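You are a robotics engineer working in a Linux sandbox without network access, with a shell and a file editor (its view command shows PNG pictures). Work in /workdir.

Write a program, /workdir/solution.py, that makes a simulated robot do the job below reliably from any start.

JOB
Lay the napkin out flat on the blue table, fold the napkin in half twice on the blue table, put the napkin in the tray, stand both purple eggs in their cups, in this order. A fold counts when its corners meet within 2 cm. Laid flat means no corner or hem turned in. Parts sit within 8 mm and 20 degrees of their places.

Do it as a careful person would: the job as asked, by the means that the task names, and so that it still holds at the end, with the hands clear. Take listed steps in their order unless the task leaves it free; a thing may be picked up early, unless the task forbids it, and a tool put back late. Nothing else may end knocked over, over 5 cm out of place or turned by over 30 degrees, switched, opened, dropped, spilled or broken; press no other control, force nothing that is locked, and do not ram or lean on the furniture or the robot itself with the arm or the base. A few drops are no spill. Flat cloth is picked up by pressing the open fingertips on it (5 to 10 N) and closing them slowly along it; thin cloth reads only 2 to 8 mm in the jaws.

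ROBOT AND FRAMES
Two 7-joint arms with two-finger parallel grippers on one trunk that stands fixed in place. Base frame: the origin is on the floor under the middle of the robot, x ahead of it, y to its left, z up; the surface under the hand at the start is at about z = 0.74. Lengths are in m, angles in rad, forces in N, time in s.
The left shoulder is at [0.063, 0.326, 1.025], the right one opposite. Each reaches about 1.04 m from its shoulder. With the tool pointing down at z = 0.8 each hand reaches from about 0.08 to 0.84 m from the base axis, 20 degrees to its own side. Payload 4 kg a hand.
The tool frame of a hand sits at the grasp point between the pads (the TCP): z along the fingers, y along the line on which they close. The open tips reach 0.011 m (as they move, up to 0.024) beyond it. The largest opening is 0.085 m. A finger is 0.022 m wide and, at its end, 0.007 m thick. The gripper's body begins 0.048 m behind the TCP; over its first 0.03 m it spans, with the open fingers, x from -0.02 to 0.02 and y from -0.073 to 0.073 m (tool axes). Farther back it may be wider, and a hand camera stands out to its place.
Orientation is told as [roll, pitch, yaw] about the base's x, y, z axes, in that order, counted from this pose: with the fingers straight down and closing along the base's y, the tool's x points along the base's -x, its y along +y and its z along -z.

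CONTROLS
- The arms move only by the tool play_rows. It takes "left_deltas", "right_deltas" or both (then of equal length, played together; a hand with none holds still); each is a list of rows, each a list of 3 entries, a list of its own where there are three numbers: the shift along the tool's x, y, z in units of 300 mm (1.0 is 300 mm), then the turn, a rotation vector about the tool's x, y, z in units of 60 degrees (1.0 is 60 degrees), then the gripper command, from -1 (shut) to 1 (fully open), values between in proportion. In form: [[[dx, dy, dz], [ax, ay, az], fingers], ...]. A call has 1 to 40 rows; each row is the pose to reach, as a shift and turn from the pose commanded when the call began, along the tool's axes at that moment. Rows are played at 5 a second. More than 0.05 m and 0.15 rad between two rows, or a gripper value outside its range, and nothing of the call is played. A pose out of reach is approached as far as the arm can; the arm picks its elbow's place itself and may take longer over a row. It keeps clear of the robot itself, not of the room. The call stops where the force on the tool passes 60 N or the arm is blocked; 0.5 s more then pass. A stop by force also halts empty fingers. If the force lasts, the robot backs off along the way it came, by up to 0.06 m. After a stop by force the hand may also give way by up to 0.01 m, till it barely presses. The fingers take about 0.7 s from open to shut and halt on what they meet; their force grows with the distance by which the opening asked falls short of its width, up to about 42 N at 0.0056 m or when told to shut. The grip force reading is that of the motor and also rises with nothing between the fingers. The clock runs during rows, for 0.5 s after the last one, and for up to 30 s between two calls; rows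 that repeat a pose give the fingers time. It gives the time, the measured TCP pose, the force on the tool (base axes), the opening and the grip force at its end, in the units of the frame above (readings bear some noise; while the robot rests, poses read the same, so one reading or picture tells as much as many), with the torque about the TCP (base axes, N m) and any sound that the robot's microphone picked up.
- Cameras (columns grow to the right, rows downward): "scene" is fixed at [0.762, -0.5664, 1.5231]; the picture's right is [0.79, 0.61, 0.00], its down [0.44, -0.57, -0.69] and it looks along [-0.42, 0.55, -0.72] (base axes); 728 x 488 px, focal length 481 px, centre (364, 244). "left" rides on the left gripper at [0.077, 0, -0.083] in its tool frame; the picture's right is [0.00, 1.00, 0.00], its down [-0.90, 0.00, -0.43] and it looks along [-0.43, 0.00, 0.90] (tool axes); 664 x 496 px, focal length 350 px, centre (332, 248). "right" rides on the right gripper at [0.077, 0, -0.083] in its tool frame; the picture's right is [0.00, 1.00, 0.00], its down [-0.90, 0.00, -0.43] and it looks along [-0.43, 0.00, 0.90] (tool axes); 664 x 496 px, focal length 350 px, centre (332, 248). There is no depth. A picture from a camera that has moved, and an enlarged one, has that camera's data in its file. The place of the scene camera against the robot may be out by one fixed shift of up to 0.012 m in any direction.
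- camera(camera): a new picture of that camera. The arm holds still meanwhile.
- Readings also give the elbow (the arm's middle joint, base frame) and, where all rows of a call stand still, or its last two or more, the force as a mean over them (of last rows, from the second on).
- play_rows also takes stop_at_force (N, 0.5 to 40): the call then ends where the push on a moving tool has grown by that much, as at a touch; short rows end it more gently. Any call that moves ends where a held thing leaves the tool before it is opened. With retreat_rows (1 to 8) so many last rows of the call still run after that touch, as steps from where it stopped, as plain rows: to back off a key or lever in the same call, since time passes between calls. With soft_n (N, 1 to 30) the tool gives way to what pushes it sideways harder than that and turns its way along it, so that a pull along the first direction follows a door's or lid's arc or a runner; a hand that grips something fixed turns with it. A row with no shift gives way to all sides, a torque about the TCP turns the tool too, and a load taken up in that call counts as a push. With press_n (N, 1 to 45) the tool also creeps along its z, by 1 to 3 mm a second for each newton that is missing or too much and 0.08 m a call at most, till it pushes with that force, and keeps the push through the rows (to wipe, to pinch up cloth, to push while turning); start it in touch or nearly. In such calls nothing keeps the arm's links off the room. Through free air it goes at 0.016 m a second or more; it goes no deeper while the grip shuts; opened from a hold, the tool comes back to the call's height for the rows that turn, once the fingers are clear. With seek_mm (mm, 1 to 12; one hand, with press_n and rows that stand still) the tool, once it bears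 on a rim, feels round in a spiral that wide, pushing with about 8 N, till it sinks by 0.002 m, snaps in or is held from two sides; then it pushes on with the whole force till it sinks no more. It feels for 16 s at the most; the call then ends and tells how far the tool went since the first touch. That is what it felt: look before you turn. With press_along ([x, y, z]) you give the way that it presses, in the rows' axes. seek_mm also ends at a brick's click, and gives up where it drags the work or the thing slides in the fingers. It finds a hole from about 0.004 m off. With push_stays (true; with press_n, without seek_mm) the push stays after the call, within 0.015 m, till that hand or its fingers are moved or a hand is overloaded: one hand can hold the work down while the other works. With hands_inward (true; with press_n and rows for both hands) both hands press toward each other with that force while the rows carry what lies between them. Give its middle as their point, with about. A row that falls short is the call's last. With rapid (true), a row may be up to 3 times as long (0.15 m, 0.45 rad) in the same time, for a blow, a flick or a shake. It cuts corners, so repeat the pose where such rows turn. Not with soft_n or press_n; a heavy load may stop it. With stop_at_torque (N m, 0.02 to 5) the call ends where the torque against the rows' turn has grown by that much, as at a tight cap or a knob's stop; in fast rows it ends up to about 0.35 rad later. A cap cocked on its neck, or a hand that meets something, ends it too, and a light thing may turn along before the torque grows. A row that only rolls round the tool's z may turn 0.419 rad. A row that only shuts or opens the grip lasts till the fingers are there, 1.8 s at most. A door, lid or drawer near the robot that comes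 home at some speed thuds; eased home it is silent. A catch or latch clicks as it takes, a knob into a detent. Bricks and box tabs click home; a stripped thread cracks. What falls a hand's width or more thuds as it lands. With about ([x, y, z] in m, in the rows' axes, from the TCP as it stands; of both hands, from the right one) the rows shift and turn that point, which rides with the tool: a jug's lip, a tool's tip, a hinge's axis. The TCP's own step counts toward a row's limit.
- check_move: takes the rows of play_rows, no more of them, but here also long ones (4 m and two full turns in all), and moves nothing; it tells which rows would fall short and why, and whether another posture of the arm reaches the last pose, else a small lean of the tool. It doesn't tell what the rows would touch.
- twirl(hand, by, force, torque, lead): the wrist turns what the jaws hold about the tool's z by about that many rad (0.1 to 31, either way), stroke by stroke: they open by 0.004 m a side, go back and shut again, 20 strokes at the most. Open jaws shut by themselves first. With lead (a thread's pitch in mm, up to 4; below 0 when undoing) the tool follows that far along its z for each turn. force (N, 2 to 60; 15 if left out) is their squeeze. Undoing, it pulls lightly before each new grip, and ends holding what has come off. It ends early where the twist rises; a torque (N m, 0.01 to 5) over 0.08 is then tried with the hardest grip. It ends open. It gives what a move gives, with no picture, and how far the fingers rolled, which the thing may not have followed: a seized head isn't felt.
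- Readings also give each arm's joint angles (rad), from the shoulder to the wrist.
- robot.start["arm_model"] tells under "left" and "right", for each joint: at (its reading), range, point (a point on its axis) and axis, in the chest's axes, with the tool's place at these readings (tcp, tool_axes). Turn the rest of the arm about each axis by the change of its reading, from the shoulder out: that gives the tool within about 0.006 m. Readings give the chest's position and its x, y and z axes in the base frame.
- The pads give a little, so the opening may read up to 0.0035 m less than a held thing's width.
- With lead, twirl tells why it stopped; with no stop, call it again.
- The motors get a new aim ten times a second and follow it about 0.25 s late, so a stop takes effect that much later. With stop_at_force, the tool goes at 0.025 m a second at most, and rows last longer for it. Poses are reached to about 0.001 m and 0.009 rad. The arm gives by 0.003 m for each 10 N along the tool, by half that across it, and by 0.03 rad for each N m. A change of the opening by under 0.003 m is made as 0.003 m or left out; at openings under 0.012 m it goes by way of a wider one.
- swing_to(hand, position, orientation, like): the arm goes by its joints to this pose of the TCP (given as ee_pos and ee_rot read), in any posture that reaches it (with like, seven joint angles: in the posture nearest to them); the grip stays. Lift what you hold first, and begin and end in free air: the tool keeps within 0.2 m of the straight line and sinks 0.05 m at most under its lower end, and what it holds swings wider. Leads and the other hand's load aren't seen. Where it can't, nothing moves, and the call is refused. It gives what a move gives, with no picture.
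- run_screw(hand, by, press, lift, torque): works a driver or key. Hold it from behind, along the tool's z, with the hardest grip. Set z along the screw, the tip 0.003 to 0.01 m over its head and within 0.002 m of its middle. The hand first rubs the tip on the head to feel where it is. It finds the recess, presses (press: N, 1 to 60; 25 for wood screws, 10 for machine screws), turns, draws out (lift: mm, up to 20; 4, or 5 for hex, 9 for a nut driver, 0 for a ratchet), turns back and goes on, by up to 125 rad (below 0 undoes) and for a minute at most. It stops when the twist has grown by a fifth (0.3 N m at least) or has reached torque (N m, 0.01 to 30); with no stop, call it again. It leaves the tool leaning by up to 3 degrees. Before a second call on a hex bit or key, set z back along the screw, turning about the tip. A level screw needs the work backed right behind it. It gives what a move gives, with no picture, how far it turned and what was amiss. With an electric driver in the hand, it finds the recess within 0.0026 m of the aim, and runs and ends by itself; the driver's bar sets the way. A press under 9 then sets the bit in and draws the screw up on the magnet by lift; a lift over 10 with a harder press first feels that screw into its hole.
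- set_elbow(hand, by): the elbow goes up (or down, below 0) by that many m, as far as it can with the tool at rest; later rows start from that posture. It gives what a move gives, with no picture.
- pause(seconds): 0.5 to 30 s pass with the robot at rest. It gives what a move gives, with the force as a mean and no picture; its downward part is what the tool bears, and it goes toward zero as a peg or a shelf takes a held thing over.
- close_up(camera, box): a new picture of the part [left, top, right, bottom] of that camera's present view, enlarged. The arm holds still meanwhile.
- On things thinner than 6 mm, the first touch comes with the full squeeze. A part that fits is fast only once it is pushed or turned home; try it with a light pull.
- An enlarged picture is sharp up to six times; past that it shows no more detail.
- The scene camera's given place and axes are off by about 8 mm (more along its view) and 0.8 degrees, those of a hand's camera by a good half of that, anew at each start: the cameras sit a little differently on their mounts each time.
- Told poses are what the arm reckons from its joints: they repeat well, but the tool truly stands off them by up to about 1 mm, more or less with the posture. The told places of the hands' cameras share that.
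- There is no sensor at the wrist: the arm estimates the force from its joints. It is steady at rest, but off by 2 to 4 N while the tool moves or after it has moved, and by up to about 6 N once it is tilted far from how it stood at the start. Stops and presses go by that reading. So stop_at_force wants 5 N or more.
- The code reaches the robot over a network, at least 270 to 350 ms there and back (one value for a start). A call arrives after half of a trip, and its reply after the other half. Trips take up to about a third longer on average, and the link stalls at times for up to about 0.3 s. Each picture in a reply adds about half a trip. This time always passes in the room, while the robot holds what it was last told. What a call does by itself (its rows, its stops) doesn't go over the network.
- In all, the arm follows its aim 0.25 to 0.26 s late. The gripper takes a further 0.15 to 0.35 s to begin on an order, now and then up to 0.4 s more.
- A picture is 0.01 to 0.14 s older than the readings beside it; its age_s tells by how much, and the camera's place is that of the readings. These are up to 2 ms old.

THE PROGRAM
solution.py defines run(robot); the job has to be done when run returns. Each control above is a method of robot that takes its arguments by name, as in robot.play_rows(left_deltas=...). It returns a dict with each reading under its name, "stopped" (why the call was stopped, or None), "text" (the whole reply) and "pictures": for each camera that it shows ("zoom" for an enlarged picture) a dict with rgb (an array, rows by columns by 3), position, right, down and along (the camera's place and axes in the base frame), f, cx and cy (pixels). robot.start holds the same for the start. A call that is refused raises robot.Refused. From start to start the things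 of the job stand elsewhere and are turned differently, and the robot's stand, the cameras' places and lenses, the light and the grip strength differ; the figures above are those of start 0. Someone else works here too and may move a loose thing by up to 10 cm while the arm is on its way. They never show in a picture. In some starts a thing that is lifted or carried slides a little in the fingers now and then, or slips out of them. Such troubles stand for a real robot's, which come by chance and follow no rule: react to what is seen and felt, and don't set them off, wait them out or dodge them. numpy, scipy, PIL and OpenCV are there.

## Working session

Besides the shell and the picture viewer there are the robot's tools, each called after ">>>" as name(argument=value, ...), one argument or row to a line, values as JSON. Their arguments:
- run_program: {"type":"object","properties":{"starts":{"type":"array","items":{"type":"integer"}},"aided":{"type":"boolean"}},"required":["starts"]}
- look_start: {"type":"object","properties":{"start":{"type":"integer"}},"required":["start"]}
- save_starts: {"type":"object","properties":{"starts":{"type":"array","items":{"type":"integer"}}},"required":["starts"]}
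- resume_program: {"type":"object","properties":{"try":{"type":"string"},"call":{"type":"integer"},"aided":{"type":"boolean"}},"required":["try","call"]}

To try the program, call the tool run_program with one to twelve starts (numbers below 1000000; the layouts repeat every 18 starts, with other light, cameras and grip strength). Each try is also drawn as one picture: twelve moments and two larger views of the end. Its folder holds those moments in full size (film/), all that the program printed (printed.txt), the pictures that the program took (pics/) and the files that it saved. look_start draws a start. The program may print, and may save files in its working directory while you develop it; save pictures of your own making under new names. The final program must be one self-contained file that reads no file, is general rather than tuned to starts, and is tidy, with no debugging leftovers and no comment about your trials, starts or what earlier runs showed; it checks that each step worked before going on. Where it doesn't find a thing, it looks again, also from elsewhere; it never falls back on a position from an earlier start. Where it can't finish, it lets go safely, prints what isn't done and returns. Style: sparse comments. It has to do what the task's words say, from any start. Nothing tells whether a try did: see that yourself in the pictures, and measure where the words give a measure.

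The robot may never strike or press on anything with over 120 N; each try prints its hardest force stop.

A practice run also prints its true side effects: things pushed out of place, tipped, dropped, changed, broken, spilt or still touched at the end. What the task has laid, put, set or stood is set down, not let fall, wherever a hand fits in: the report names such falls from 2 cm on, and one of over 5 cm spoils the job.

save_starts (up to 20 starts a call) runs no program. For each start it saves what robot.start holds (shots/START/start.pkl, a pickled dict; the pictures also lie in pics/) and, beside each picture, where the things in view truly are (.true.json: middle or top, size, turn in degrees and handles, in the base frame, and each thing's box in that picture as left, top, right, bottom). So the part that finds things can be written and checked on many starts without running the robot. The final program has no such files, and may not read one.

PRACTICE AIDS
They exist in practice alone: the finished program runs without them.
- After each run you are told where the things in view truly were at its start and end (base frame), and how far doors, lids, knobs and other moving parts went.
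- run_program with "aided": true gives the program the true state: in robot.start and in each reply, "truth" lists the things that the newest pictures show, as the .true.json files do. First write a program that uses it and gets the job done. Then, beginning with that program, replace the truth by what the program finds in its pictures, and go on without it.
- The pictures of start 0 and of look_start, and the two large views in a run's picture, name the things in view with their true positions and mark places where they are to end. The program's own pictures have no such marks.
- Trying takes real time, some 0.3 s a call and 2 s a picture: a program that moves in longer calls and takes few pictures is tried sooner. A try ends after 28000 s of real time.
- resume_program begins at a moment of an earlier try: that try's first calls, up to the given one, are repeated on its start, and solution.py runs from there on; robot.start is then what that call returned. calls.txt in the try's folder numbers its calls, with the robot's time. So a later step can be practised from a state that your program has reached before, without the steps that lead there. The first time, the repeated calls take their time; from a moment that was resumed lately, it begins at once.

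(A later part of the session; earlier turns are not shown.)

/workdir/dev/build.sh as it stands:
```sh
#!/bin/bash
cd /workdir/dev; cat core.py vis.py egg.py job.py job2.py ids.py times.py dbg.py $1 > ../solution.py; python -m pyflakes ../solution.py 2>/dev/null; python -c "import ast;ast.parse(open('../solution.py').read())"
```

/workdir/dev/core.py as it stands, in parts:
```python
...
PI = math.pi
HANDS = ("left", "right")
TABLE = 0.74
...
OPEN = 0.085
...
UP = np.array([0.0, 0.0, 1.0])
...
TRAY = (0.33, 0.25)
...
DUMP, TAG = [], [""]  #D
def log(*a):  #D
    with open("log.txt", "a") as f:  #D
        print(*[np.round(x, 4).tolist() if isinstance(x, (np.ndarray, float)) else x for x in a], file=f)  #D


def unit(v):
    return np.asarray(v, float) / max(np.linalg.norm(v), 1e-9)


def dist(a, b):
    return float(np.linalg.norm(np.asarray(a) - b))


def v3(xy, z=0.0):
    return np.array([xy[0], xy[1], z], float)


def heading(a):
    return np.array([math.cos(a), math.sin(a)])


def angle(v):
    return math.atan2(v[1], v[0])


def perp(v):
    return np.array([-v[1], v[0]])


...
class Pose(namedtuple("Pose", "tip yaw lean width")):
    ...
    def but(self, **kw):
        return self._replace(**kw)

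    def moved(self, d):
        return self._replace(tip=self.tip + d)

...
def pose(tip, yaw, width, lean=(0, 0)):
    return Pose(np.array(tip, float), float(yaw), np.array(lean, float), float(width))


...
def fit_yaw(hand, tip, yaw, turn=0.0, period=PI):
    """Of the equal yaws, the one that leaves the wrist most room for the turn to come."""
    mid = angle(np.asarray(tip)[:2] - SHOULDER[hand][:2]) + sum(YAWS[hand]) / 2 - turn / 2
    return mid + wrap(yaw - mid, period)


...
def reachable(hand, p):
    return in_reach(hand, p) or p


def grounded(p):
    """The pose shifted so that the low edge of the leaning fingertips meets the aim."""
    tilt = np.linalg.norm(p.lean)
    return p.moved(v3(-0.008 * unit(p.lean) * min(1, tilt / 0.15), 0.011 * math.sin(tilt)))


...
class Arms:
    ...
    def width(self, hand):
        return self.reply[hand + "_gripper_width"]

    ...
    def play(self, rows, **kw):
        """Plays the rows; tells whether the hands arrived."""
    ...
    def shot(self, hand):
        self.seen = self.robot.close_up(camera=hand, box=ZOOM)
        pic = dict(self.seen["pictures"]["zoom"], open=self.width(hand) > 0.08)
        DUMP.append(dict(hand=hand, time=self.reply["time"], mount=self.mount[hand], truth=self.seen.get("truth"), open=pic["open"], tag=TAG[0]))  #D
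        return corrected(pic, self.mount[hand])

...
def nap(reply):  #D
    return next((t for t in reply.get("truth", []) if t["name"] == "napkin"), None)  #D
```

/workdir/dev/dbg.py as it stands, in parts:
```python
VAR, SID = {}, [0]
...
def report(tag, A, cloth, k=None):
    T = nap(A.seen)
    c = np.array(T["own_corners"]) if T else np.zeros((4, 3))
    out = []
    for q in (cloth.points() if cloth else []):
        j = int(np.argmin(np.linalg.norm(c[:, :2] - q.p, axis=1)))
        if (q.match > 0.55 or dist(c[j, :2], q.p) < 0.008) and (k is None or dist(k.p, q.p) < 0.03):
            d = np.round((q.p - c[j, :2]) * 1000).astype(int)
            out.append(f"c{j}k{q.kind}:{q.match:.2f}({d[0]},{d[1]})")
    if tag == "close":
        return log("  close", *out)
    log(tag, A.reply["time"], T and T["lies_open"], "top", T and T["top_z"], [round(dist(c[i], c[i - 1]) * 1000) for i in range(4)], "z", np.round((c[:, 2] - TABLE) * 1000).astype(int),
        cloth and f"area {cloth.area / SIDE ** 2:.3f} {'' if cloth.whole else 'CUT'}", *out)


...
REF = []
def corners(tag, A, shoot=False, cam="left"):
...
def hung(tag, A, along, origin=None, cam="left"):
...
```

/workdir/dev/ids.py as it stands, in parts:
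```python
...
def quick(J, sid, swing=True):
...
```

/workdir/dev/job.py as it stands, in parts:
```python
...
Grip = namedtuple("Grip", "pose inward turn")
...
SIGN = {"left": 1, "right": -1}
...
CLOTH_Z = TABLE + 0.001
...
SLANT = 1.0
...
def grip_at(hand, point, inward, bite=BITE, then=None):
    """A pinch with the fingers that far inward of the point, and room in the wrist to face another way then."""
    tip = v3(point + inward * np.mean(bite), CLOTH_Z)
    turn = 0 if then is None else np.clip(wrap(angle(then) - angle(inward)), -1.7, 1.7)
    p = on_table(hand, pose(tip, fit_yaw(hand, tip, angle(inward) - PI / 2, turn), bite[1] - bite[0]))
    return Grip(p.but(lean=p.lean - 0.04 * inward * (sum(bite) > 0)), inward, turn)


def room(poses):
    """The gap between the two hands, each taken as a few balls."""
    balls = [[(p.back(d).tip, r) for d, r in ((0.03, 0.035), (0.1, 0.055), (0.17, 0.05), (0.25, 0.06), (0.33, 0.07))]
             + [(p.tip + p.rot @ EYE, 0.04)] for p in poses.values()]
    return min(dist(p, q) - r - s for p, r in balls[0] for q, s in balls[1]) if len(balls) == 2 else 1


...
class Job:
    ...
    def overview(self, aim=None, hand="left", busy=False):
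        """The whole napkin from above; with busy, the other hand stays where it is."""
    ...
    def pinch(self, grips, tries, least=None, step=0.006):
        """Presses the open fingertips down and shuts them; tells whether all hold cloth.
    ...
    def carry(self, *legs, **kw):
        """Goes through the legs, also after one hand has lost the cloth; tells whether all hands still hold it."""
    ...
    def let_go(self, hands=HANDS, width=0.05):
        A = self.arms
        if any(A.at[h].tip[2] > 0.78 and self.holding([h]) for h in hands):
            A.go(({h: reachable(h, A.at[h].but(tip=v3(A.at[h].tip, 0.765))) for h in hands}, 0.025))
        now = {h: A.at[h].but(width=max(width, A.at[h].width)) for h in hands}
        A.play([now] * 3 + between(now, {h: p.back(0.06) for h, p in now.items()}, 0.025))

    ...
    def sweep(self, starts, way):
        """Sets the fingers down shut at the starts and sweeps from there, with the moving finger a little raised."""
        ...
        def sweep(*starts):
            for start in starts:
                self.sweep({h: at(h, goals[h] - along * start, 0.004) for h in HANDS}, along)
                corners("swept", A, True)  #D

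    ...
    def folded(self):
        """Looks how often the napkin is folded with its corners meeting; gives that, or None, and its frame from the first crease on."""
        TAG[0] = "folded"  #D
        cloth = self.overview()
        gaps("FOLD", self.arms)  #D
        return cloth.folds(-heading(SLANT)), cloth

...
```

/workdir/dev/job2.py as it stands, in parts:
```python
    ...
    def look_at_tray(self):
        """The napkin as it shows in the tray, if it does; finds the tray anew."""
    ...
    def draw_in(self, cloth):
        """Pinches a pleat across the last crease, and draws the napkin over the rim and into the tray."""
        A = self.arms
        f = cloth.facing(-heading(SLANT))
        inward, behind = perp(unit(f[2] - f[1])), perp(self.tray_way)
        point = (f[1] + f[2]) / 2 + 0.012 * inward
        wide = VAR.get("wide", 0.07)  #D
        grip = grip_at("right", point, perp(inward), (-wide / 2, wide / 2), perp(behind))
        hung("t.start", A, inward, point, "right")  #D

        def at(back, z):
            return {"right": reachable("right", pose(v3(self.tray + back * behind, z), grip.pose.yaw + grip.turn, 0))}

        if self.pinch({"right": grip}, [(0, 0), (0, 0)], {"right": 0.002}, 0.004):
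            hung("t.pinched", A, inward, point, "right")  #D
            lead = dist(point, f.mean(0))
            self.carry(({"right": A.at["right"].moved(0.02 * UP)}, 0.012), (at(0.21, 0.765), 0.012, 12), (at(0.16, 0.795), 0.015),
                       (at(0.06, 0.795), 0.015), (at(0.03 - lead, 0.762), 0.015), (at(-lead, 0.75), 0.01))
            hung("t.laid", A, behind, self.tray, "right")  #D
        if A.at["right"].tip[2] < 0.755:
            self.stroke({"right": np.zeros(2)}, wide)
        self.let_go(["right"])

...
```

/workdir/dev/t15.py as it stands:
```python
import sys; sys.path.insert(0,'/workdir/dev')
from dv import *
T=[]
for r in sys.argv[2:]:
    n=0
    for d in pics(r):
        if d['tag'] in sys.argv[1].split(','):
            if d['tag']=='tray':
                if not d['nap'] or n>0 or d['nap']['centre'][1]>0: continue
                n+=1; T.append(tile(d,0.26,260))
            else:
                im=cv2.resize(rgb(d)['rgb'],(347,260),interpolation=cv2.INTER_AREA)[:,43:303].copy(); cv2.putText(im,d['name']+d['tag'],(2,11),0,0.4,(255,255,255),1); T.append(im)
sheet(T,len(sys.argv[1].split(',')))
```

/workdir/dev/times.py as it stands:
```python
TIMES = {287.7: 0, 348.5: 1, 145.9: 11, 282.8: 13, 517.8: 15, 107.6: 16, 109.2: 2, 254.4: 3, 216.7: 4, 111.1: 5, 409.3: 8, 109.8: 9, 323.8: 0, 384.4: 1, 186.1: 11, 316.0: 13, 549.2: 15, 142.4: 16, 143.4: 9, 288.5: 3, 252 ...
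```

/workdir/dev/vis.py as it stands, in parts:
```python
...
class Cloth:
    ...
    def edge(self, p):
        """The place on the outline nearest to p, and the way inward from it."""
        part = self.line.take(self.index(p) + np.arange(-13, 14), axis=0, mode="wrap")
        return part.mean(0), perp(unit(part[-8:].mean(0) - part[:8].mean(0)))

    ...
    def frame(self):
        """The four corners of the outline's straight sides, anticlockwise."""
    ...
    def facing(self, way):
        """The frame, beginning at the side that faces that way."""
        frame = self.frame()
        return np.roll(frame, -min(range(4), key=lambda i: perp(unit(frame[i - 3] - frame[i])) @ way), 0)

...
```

View /workdir/w/m.png

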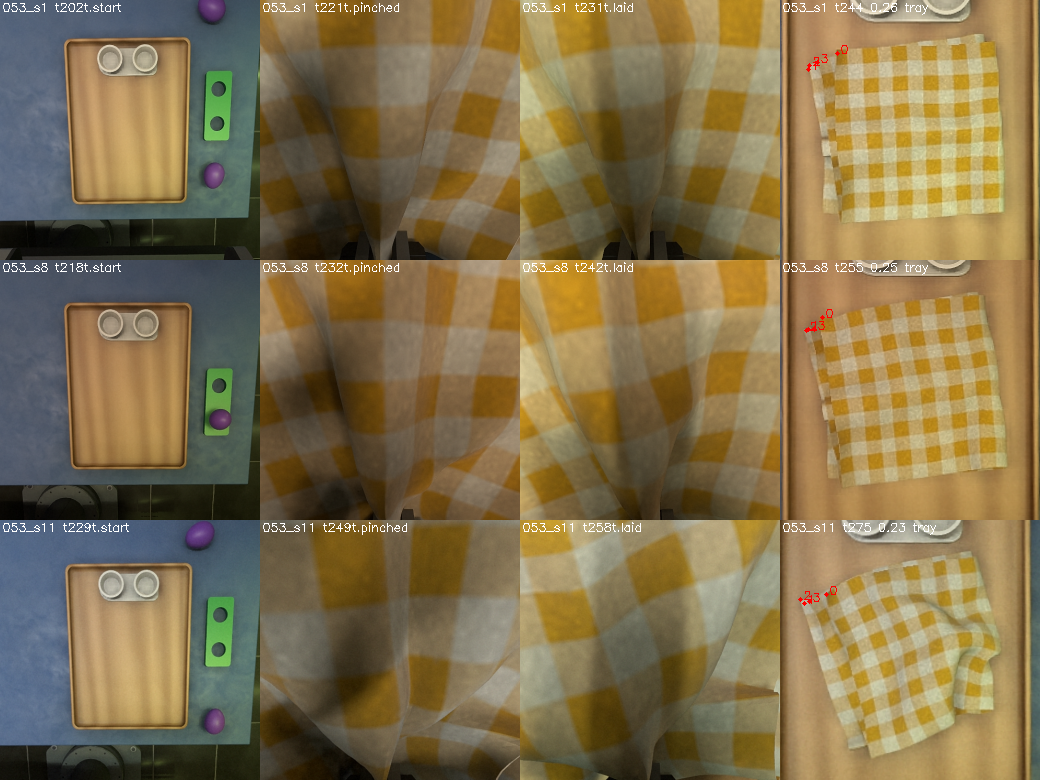

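```bash
cd /workdir; grep -nE " (19[6-8]|15[6-8])\.[0-9]" runs/053_start1/calls.txt | cut -c1-100; grep -nE " (21[2-4]|17[0-2])\.[0-9]" runs/053_start8/calls.txt | cut -c1-100; head -3 runs/053_start1/calls.txt | cut -c1-100;  cat dev/pts.py | head -20
```

```text
46:46 157.1 s play_rows
47:47 157.5 s close_up
63:63 197.8 s play_rows
64:64 198.2 s close_up
52:52 171.7 s play_rows
53:53 172.1 s close_up
69:69 213.9 s play_rows
70:70 214.3 s close_up
1 8.4 s swing_to
2 17.5 s swing_to
3 20.5 s play_rows
"""pts.py 'regex' [index] runs...: resume points = the close_up after the matching log line's time; adds them to times.py"""
import sys,re,os
pat,k=sys.argv[1],int(sys.argv[2]); T={}
if os.path.exists('/workdir/dev/times.py'): exec(open('/workdir/dev/times.py').read()); T=TIMES
for r in sys.argv[3:]:
    L=open(r+'/log.txt').read().split('\n')
    hits=[i for i,l in enumerate(L) if re.search(pat,l)]
    if len(hits)<=max(k,-k-1): continue
    i=hits[k]
    t=next(float(l.split()[1]) for l in L[i::-1] if re.match(r'(overview|FOLD1|FOLD2|TRAY|FLAT) ',l))
    n,tt=next((int(c.split()[0]),float(c.split()[1])) for c in open(r+'/calls.txt') if 'close_up' in c and float(c.split()[1])>=t-0.05)
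    sid=int(r.rstrip('/').split('start')[1].split('_')[0]); T[tt]=sid
    print(os.path.basename(r.rstrip('/')),n,tt,end='; ')
open('/workdir/dev/times.py','w').write(f"TIMES = {T}\n")
```

```bash
cd /workdir/dev; echo "TIMES = {197.8: 1, 213.9: 8, 157.1: 1, 171.7: 8}" > times.py; cat > e24.py <<'E'


def stag(tag, A, inward, cam="right"):
    """corners relative to the lowest-index bottom layer, in layer order by the first look"""
    TAG[0] = tag
    A.shot(cam)
    T = nap(A.seen)
    if T:
        c = np.array(T["own_corners"])
        o = c[np.argmin(c[:, 2])] if not VAR.get("o") else c[VAR["o"][0]]
        VAR.setdefault("o", [int(np.argmin(c[:, 2]))])
        q = np.stack([(c - o)[:, :2] @ inward, (c - o)[:, :2] @ perp(inward), c[:, 2] - o[2]], 1)
        log("  @" + tag, str(np.round(q * 1000).astype(int).tolist()).replace(" ", ""), round(1000 * max(dist(p, q) for p in c for q in c)), [A.width(h) for h in HANDS if A.width(h) < 0.02])


def main(robot):
    J = Job(robot); A = J.arms
    quick(J, SID[0], False)
    cloth = J.overview()
    f = cloth.facing(-heading(SLANT))
    inward, behind = perp(unit(f[2] - f[1])), perp(J.tray_way)
    point = cloth.edge((f[1] + f[2]) / 2)[0]
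    stag("start", A, inward, "left")
    grip = grip_at("right", point, inward, (-0.006, BITE2), behind)
    grip = grip._replace(pose=grip.pose.but(lean=grip.pose.lean - TILT * inward).moved(0.002 * UP))

    def at(back, z):
        return {"right": reachable("right", pose(v3(J.tray + back * behind, z), grip.pose.yaw + grip.turn, 0))}

    J.pinch({"right": grip}, [(0, 1)], {"right": 0.002}, 0.003)
    stag("t.pinched", A, inward, "left")
    lead = dist(point, f.mean(0)) - BITE2
    J.carry(({"right": A.at["right"].moved(0.02 * UP)}, 0.012), (at(0.21, 0.765), 0.012, 12), (at(0.16, 0.795), 0.015),
            (at(0.06, 0.795), 0.015), (at(0.03 - lead, 0.762), 0.015), (at(-lead, 0.752), 0.01))
    stag("t.laid", A, behind)
    J.let_go(["right"], 0.03)
    J.look_at_tray()
    stag("end", A, behind)


BITE2, TILT = 0.016, 0.06
E
./build.sh e24.py
```

```text
(no output)
```

>>> resume_program(
  try="053_start8",
  call=69,
  aided=true,
)

```text
start 8: the program ran to its end; ended at 244 s after 13 calls; force stops 0; side effects: none; picture: runs/054_start8/film.png
truly, at the start (base frame, m): napkin middle [0.644, 0.104, 0.758], its own corners [[0.614, 0.079, 0.741], [0.556, 0.111, 0.785], [0.623, 0.203, 0.741], [0.796, 0.065, 0.741]], 34% lying open; blue table top [0.647, 0.198, 0.74], turned 90.0 degrees; breakfast tray top [0.502, -0.28, 0.745], turned -90.0 degrees; purple egg middle [0.443, -0.467, 0.775], turned 90.0 degrees; purple egg middle [0.778, -0.415, 0.761], turned 90.0 degrees; green iced cake middle [0.467, 0.4, 0.752], turned -175.0 degrees; drying stand middle [0.477, -0.467, 0.747], turned -180.0 degrees
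truly, at the end (base frame, m): napkin middle [0.503, -0.279, 0.748], its own corners [[0.593, -0.199, 0.755], [0.584, -0.198, 0.746], [0.587, -0.193, 0.753], [0.588, -0.196, 0.756]], 26% lying open; blue table top [0.647, 0.198, 0.74], turned 90.0 degrees; breakfast tray top [0.502, -0.28, 0.745], turned -90.0 degrees; purple egg middle [0.443, -0.467, 0.775], turned 90.0 degrees; purple egg middle [0.778, -0.415, 0.761], turned 90.0 degrees; green iced cake middle [0.467, 0.4, 0.752], turned -175.0 degrees; pink cake box right front ear middle [0.41, 0.492, 0.741], turned to -0.0 degrees (shut 90.0, open 0.0); pink cake box right side middle [0.5, 0.492, 0.741], turned to 0.0 degrees (shut 90.0, open 0.0); pink cake box front wall middle [0.412, 0.6, 0.741], turned to -0.0 degrees (shut 90.0, open 0.0); pink cake box wall top middle [0.387, 0.6, 0.741], turned to -0.0 degrees (shut 90.0, open 0.0); pink cake box inner wall middle [0.362, 0.6, 0.741], turned to 0.0 degrees (shut 90.0, open 0.0); pink cake box middle [0.5, 0.6, 0.741], turned -90.0 degrees; pink cake box right back ear middle [0.588, 0.492, 0.741], turned to 0.0 degrees (shut 90.0, open 0.0); pink cake box back wall middle [0.588, 0.6, 0.741], turned to -0.0 degrees (shut 90.0, open 0.0); pink cake box right lid wing middle [0.674, 0.502, 0.741], turned to 0.0 degrees (shut 90.0, open 0.0); pink cake box left front ear middle [0.41, 0.708, 0.741], turned to -0.0 degrees (shut 90.0, open 0.0)
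truly, parts that move: pink cake box right front ear turns from 90 (shut) to 0 (open) degrees: -0 at the start, -0 to -0 on the way, -0 at the end; pink cake box right side turns from 90 (shut) to 0 (open) degrees: 0 at the start, 0 to 0 on the way, 0 at the end; pink cake box right back ear turns from 90 (shut) to 0 (open) degrees: 0 at the start, 0 to 0 on the way, 0 at the end; pink cake box right lid wing turns from 90 (shut) to 0 (open) degrees: 0 at the start, 0 to 0 on the way, 0 at the end; pink cake box back wall turns from 90 (shut) to 0 (open) degrees: -0 at the start, -0 to -0 on the way, -0 at the end; pink cake box lid turns from 90 (shut) to 0 (open) degrees: -0 at the start, -0 to -0 on the way, -0 at the end; pink cake box lid flap turns from 90 (shut) to 0 (open) degrees: 0 at the start, 0 to 0 on the way, 0 at the end; pink cake box front wall turns from 90 (shut) to 0 (open) degrees: -0 at the start, -0 to -0 on the way, -0 at the end
```

```bash
cd /workdir; r=$(ls -d runs/* | tail -1); grep -E "@|TRAY|pinch|CRASH|Error|!" $r/log.txt | cut -c1-130
```

```text
  @start [[0,-8,10],[0,0,0],[8,-2,7],[6,-3,12]] 14 []
  pinch 224.1 [('right', [0.07, -0.06], 4.14, 0.0019)]
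  @t.pinched [[1,-8,10],[0,0,0],[8,-2,6],[4,-3,12]] 13 [0.0019]
  @t.laid [[0,-9,9],[0,0,0],[5,-3,6],[2,-4,9]] 13 [0.0019]
TRAY 242.8 gap 13 open 0.26 true off [1.0, 1.0] seen [0.0, -1.0]
  @end [[-1,-9,9],[0,0,0],[5,-3,7],[2,-4,10]] 13 []
```

```bash
cd /workdir/dev; sed -n '/^def stag/,/^def main/p' e24.py | head -n -1 > stag.txt; (echo; echo; cat stag.txt; cat <<'E'
def main(robot):
    J = Job(robot); A = J.arms
    quick(J, SID[0], False)
    cloth = J.overview()
    f = cloth.facing(-heading(SLANT))
    grips = {}
    for h, p, q, inset, lean, wide in (("left", f[2], f[3], P["il"], 0.08, P["wl"]), ("right", f[0], f[1], P["ir"], 0.3, P["wr"])):
        along = unit(q - p)
        tip = v3((p + q) / 2 + inset * perp(along), CLOTH_Z + 0.001)
        grips[h] = Grip(grounded(reachable(h, pose(tip, fit_yaw(h, tip, angle(perp(along) * SIGN[h]), 0, 2 * PI), wide, -lean * perp(along)))), along, 0)
    trail, start = -along, f.mean(0)
    hung("start", A, trail, start)
    J.pinch(grips, [(0, 0)], step=P["step"])
    hung("pinched", A, trail, start)
    held = dict(A.at)
    goal, high = J.site + (0.02, -0.02) - trail * 0.07, 0.195 - 0.375 * P["wl"]

    def at(middle, z):
        return {h: reachable(h, p.but(tip=(p.tip - v3(start, TABLE + 0.002)) * (0.99, 0.99, 1) + v3(middle, TABLE + z))) for h, p in held.items()}

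    over = goal + trail * 0.25
    J.carry((at(start, high + 0.015), 0.025), (at(over, high + 0.015), 0.025), (at(over, high), 1, 2), (at(over, high), 1, 6))
    hung("hangs", A, trail)
    A.play([at(goal + trail * d, z) for d, z in ((0.15, high - 0.028), (0.07, high - 0.085), (0.035, 0.045), (0.02, 0.025), (0, 0.012))], rapid=True)
    hung("laid", A, trail)
    J.let_go(width=0.03)
    J.folded()
    hung("free", A, trail, goal)


P = dict(il=0.02, ir=0.01, wl=0.034, wr=0.034, step=0.004)
E
) > e25.py; ./build.sh e25.py; cat > last.sh <<'E'
#!/bin/bash
cd /workdir; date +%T; for r in $(ls -d runs/* | tail -${1:-1}); do grep -E "@|TRAY|FOLD|folds|pinch |CRASH|Error|!" $r/log.txt | sed -E 's/ \[\]//; s/\],\[/ /g; s/\[\[//; s/\]\]/ ;/; s/\[-?[0-9.]+, -?[0-9.]+\], [0-9.]+, (0\.[0-9]+\))/\1/g' | cut -c1-130; done
E
chmod +x last.sh
```

```text
(no output)
```

>>> resume_program(
  try="053_start8",
  call=52,
  aided=true,
)

```text
start 8: the program ran to its end; ended at 201 s after 14 calls; force stops 0; side effects: none; picture: runs/055_start8/film.png
truly, at the start (base frame, m): napkin middle [0.644, 0.104, 0.758], its own corners [[0.614, 0.079, 0.741], [0.556, 0.111, 0.785], [0.623, 0.203, 0.741], [0.796, 0.065, 0.741]], 34% lying open; blue table top [0.647, 0.198, 0.74], turned 90.0 degrees; breakfast tray top [0.502, -0.28, 0.745], turned -90.0 degrees; purple egg middle [0.443, -0.467, 0.775], turned 90.0 degrees; purple egg middle [0.778, -0.415, 0.761], turned 90.0 degrees; green iced cake middle [0.467, 0.4, 0.752], turned -175.0 degrees; drying stand middle [0.477, -0.467, 0.747], turned -180.0 degrees
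truly, at the end (base frame, m): napkin middle [0.504, 0.065, 0.748], its own corners [[0.485, 0.099, 0.741], [0.462, 0.156, 0.741], [0.512, 0.195, 0.75], [0.522, 0.191, 0.743]], 30% lying open; blue table top [0.647, 0.198, 0.74], turned 90.0 degrees; breakfast tray top [0.502, -0.28, 0.745], turned -90.0 degrees; purple egg middle [0.443, -0.467, 0.775], turned 90.0 degrees; purple egg middle [0.778, -0.415, 0.761], turned 90.0 degrees; tray middle [0.502, -0.28, 0.75], turned -90.0 degrees; drying stand middle [0.477, -0.467, 0.747], turned -180.0 degrees; double egg cup middle [0.625, -0.28, 0.76], turned 90.0 degrees
truly, parts that move: pink cake box right front ear turns from 90 (shut) to 0 (open) degrees: -0 at the start, -0 to -0 on the way, -0 at the end; pink cake box right side turns from 90 (shut) to 0 (open) degrees: 0 at the start, 0 to 0 on the way, 0 at the end; pink cake box right back ear turns from 90 (shut) to 0 (open) degrees: 0 at the start, 0 to 0 on the way, 0 at the end; pink cake box right lid wing turns from 90 (shut) to 0 (open) degrees: 0 at the start, 0 to 0 on the way, 0 at the end; pink cake box back wall turns from 90 (shut) to 0 (open) degrees: -0 at the start, -0 to -0 on the way, -0 at the end; pink cake box lid turns from 90 (shut) to 0 (open) degrees: -0 at the start, -0 to -0 on the way, -0 at the end; pink cake box lid flap turns from 90 (shut) to 0 (open) degrees: 0 at the start, 0 to 0 on the way, 0 at the end; pink cake box front wall turns from 90 (shut) to 0 (open) degrees: -0 at the start, -0 to -0 on the way, -0 at the end
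```

```bash
cd /workdir; dev/last.sh; python dev/t15.py pinched,hangs,laid $(ls -d runs/* | tail -1)
```

```text
18:51:11
  @start -182,-83,1 175,-80,1 180,-81,11 -174,-83,2 ;
  pinch 183.2 [('left', 0.0019), ('right', 0.0016)]
  @pinched -175,-78,1 158,-81,1 162,-80,11 -163,-82,1 ; [0.0019, 0.0016]
  @hangs -89,18,1 -20,-16,1 13,-84,17 1,-74,17 ; [0.0019, 0.0016]
  @laid 132,15,1 182,-20,1 164,-77,11 154,-82,4 ; [0.0019, 0.0016]
FOLD 199.6 open 0.3 gap 100
  folds 2 [198.0, 172.0, 213.0, 224.0] [False]
  @free 130,16,1 180,-20,1 159,-80,10 148,-82,3 ;
```

View /workdir/w/m.png

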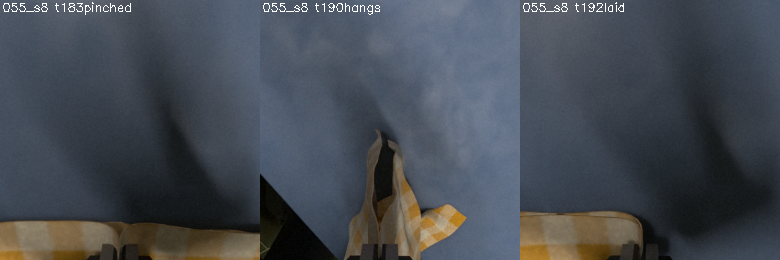

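```bash
cd /workdir; for s in 11 2 3 4 5 8 9; do r=runs/052_start$s; echo "== $s $(grep VAR $r/log.txt | sed -E "s/.*inset': ([0-9.]+), 'wide': ([0-9.]+).*/\1 \2/")"; awk '/^FOLD1/{f=1} /^FOLD2/{f=0} f' $r/log.txt | grep -E "@(start|pinched|hangs|laid)" | sed -E 's/ \[\]//; s/\],\[/ /g; s/\[\[//; s/\]\]/ ;/' | cut -c4-100; done
```

```text
== 11 0.016 0.068
start 180,88,1 -173,87,1 -181,90,4 175,88,8 ;
pinched 160,80,1 -145,90,1 -147,92,5 150,82,9 ; [0.0029, 0.0041]
hangs 4,-74,1 7,-92,23 18,-100,25 -22,-95,27 ; [0.0029, 0.0024]
laid 168,-74,1 144,-94,1 148,-96,6 133,-101,1 ; [0.0029, 0.0024]
== 2 0.016 0.068
start 173,93,2 -182,74,8 -183,87,7 176,92,1 ;
pinched 141,93,2 -149,78,7 -149,91,7 143,94,1 ; [0.0052, 0.0068]
hangs -1,-84,21 27,-74,20 15,-90,17 11,-86,16 ; [0.0048, 0.0027]
laid 139,-79,1 153,-67,9 154,-81,6 152,-78,1 ; [0.0048, 0.0027]
== 3 0.03 0.085
start 181,80,1 -173,81,1 -185,82,1 172,85,8 ;
pinched 147,80,1 -136,86,1 -143,89,1 138,85,9 ; [0.0095, 0.0105]
hangs -109,54,1 -4,101,1 -4,-72,11 -17,-109,36 ; [0.0021, 0.0101]
laid 104,60,1 205,119,1 139,-87,1 114,-118,1 ; [0.0021, 0.0101]
== 4 0.016 0.085
start 177,85,1 -176,86,1 -177,90,1 177,90,5 ;
pinched 140,85,1 -135,90,1 -137,93,1 140,88,6 ; [0.0073, 0.0052]
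hangs 3,-72,16 15,-87,24 8,-98,33 -7,-79,17 ; [0.0029, 0.0047]
laid 139,-76,7 132,-89,8 126,-99,3 134,-82,1 ; [0.0029, 0.0052]
== 5 0.03 0.068
start 180,82,3 -177,78,1 -182,82,3 174,81,8 ;
pinched 156,83,3 -145,87,1 -145,92,2 141,86,7 ; [0.0029, 0.0047]
hangs -5,-70,4 3,-90,21 25,-94,24 -12,-84,23 ; [0.0029, 0.0047]
laid 155,-77,1 141,-91,1 141,-95,2 133,-88,1 ; [0.0029, 0.0047]
== 8 0.016 0.085
start 180,85,1 -177,83,1 -181,87,6 176,86,5 ;
pinched 148,81,1 -137,85,1 -139,89,5 138,84,5 ; [0.0051, 0.004]
hangs 4,-62,1 -3,-96,29 7,-102,29 -12,-77,20 ; [0.0029, 0.004]
laid 153,-70,2 126,-102,1 132,-107,4 127,-86,0 ; [0.0029, 0.004]
== 9 0.03 0.085
start 180,85,1 -175,81,1 -178,85,6 176,84,2 ;
pinched 151,79,1 -143,81,1 -134,91,7 142,80,2 ; [0.0028, 0.0064]
hangs -8,-58,1 -7,-56,2 10,-77,20 -11,-65,14 ; [0.0028, 0.0036]
laid 157,-50,1 157,-51,2 144,-72,8 135,-59,1 ; [0.0028, 0.0036]
```

```bash
cd /workdir/dev; (echo; echo; cat <<'E'
def flip(J, frame):
    A = J.arms
    ends, goals = {"left": frame[2], "right": frame[1]}, {"left": frame[3], "right": frame[0]}
    along = unit(goals["left"] - ends["left"])
    across = -perp(along)
    inset, lean = {"left": P["il"], "right": -P["ir"]}, {"left": P["ll"], "right": -P["lr"]}
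    REF[:] = goals["left"], along, across
    corners("start", A)
    bite = P["bite"]

    def at(h, p, z, width=0.0, tilt=0.0):
        tip = v3(p - across * inset[h], TABLE + z)
        q = grounded(reachable(h, pose(tip, fit_yaw(h, p, angle(across) + PI, 0, 2 * PI), width, across * lean[h])))
        return q.but(lean=q.lean - along * tilt)

    def over(t, z):
        return {h: at(h, ends[h] + along * bite + (goals[h] - ends[h] + P["dx"] * across + (P["da"] - 2 * bite) * along) * t, z) for h in HANDS}

    grips = {h: Grip(at(h, ends[h] + along * (bite - 0.005) / 2, 0.001, bite + 0.005, 0.05), along, 0) for h in HANDS}
    log("room", room({h: g.pose for h, g in grips.items()}))
    J.pinch(grips, [(0, 1)], step=P["step"])
    corners("pinched", A, True)
    arc = [(over(t, z), 0.025) for t, z in ((0.08, 0.04), (0.25, 0.09), (0.5, 0.11), (0.75, 0.085), (0.9, 0.045))]
    J.carry(*arc, (over(1, 0.01), 0.015))
    corners("carried", A, True)
    A.play([{h: A.at[h].but(width=OPEN) for h in HANDS}] * 3)
    corners("opened", A, True)
    inset["left"] = P["sl"]
    J.sweep({h: at(h, goals[h] - along * (bite + 0.022), 0.004) for h in HANDS}, along)
    corners("swept", A, True)


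def main(robot):
    J = Job(robot); A = J.arms
    quick(J, SID[0], False)
    flip(J, J.overview().facing(-heading(SLANT)))
    J.folded()


P = dict(il=0.058, ir=0.016, ll=0.16, lr=0.36, sl=0.058, bite=0.038, dx=0.008, da=0.004, step=0.006)
E
) > e26.py; ./build.sh e26.py
```

```text
(no output)
```

>>> resume_program(
  try="053_start8",
  call=52,
  aided=true,
)

```text
start 8: the program ran to its end; ended at 206 s after 15 calls; force stops 0; side effects: none; picture: runs/056_start8/film.png
truly, at the start (base frame, m): napkin middle [0.644, 0.104, 0.758], its own corners [[0.614, 0.079, 0.741], [0.556, 0.111, 0.785], [0.623, 0.203, 0.741], [0.796, 0.065, 0.741]], 34% lying open; blue table top [0.647, 0.198, 0.74], turned 90.0 degrees; breakfast tray top [0.502, -0.28, 0.745], turned -90.0 degrees; purple egg middle [0.443, -0.467, 0.775], turned 90.0 degrees; purple egg middle [0.778, -0.415, 0.761], turned 90.0 degrees; green iced cake middle [0.467, 0.4, 0.752], turned -175.0 degrees; drying stand middle [0.477, -0.467, 0.747], turned -180.0 degrees
truly, at the end (base frame, m): napkin middle [0.473, 0.141, 0.743], its own corners [[0.448, 0.258, 0.755], [0.449, 0.249, 0.741], [0.444, 0.256, 0.748], [0.447, 0.261, 0.753]], 26% lying open; blue table top [0.647, 0.198, 0.74], turned 90.0 degrees; breakfast tray top [0.502, -0.28, 0.745], turned -90.0 degrees; purple egg middle [0.443, -0.467, 0.775], turned 90.0 degrees; purple egg middle [0.778, -0.415, 0.761], turned 90.0 degrees; tray middle [0.502, -0.28, 0.75], turned -90.0 degrees; drying stand middle [0.477, -0.467, 0.747], turned -180.0 degrees; double egg cup middle [0.625, -0.28, 0.76], turned 90.0 degrees
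truly, parts that move: pink cake box right front ear turns from 90 (shut) to 0 (open) degrees: -0 at the start, -0 to -0 on the way, -0 at the end; pink cake box right side turns from 90 (shut) to 0 (open) degrees: 0 at the start, 0 to 0 on the way, 0 at the end; pink cake box right back ear turns from 90 (shut) to 0 (open) degrees: 0 at the start, 0 to 0 on the way, 0 at the end; pink cake box right lid wing turns from 90 (shut) to 0 (open) degrees: 0 at the start, 0 to 0 on the way, 0 at the end; pink cake box front wall turns from 90 (shut) to 0 (open) degrees: -0 at the start, -0 to -0 on the way, -0 at the end; pink cake box wall top turns from 90 (shut) to 0 (open) degrees: -0 at the start, -0 to -0 on the way, -0 at the end; pink cake box inner wall turns from 90 (shut) to 0 (open) degrees: 0 at the start, 0 to 0 on the way, 0 at the end; pink cake box back wall turns from 90 (shut) to 0 (open) degrees: -0 at the start, -0 to -0 on the way, -0 at the end
```

```bash
cd /workdir; dev/last.sh; grep room $(ls -d runs/* | tail -1)/log.txt; python dev/t15.py pinched,carried,opened,swept $(ls -d runs/* | tail -1)
```

```text
18:56:22
  @start -364,-7,1 -7,-7,1 -2,-7,11 -356,-8,2 ; 362 362
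  pinch 181.9 [('left', 0.0045), ('right', 0.0048)]
  @pinched -361,-20,1 -13,-6,1 -7,-6,11 -357,-17,5 ; 354 354 [0.0045, 0.0048]
  @carried -60,-11,7 -10,-6,1 -2,-5,11 -60,-10,14 ; 59 58 [0.0045, 0.0048]
  @opened -8,-1,21 -10,-6,1 -3,-4,9 -3,1,17 ; 21 9
  @swept -7,0,15 -13,-7,1 -5,-4,8 -5,2,13 ; 17 12
FOLD 204.7 open 0.26 gap 17
  folds 2 [180.0, 181.0, 183.0, 186.0] [5]
room -0.0181
```

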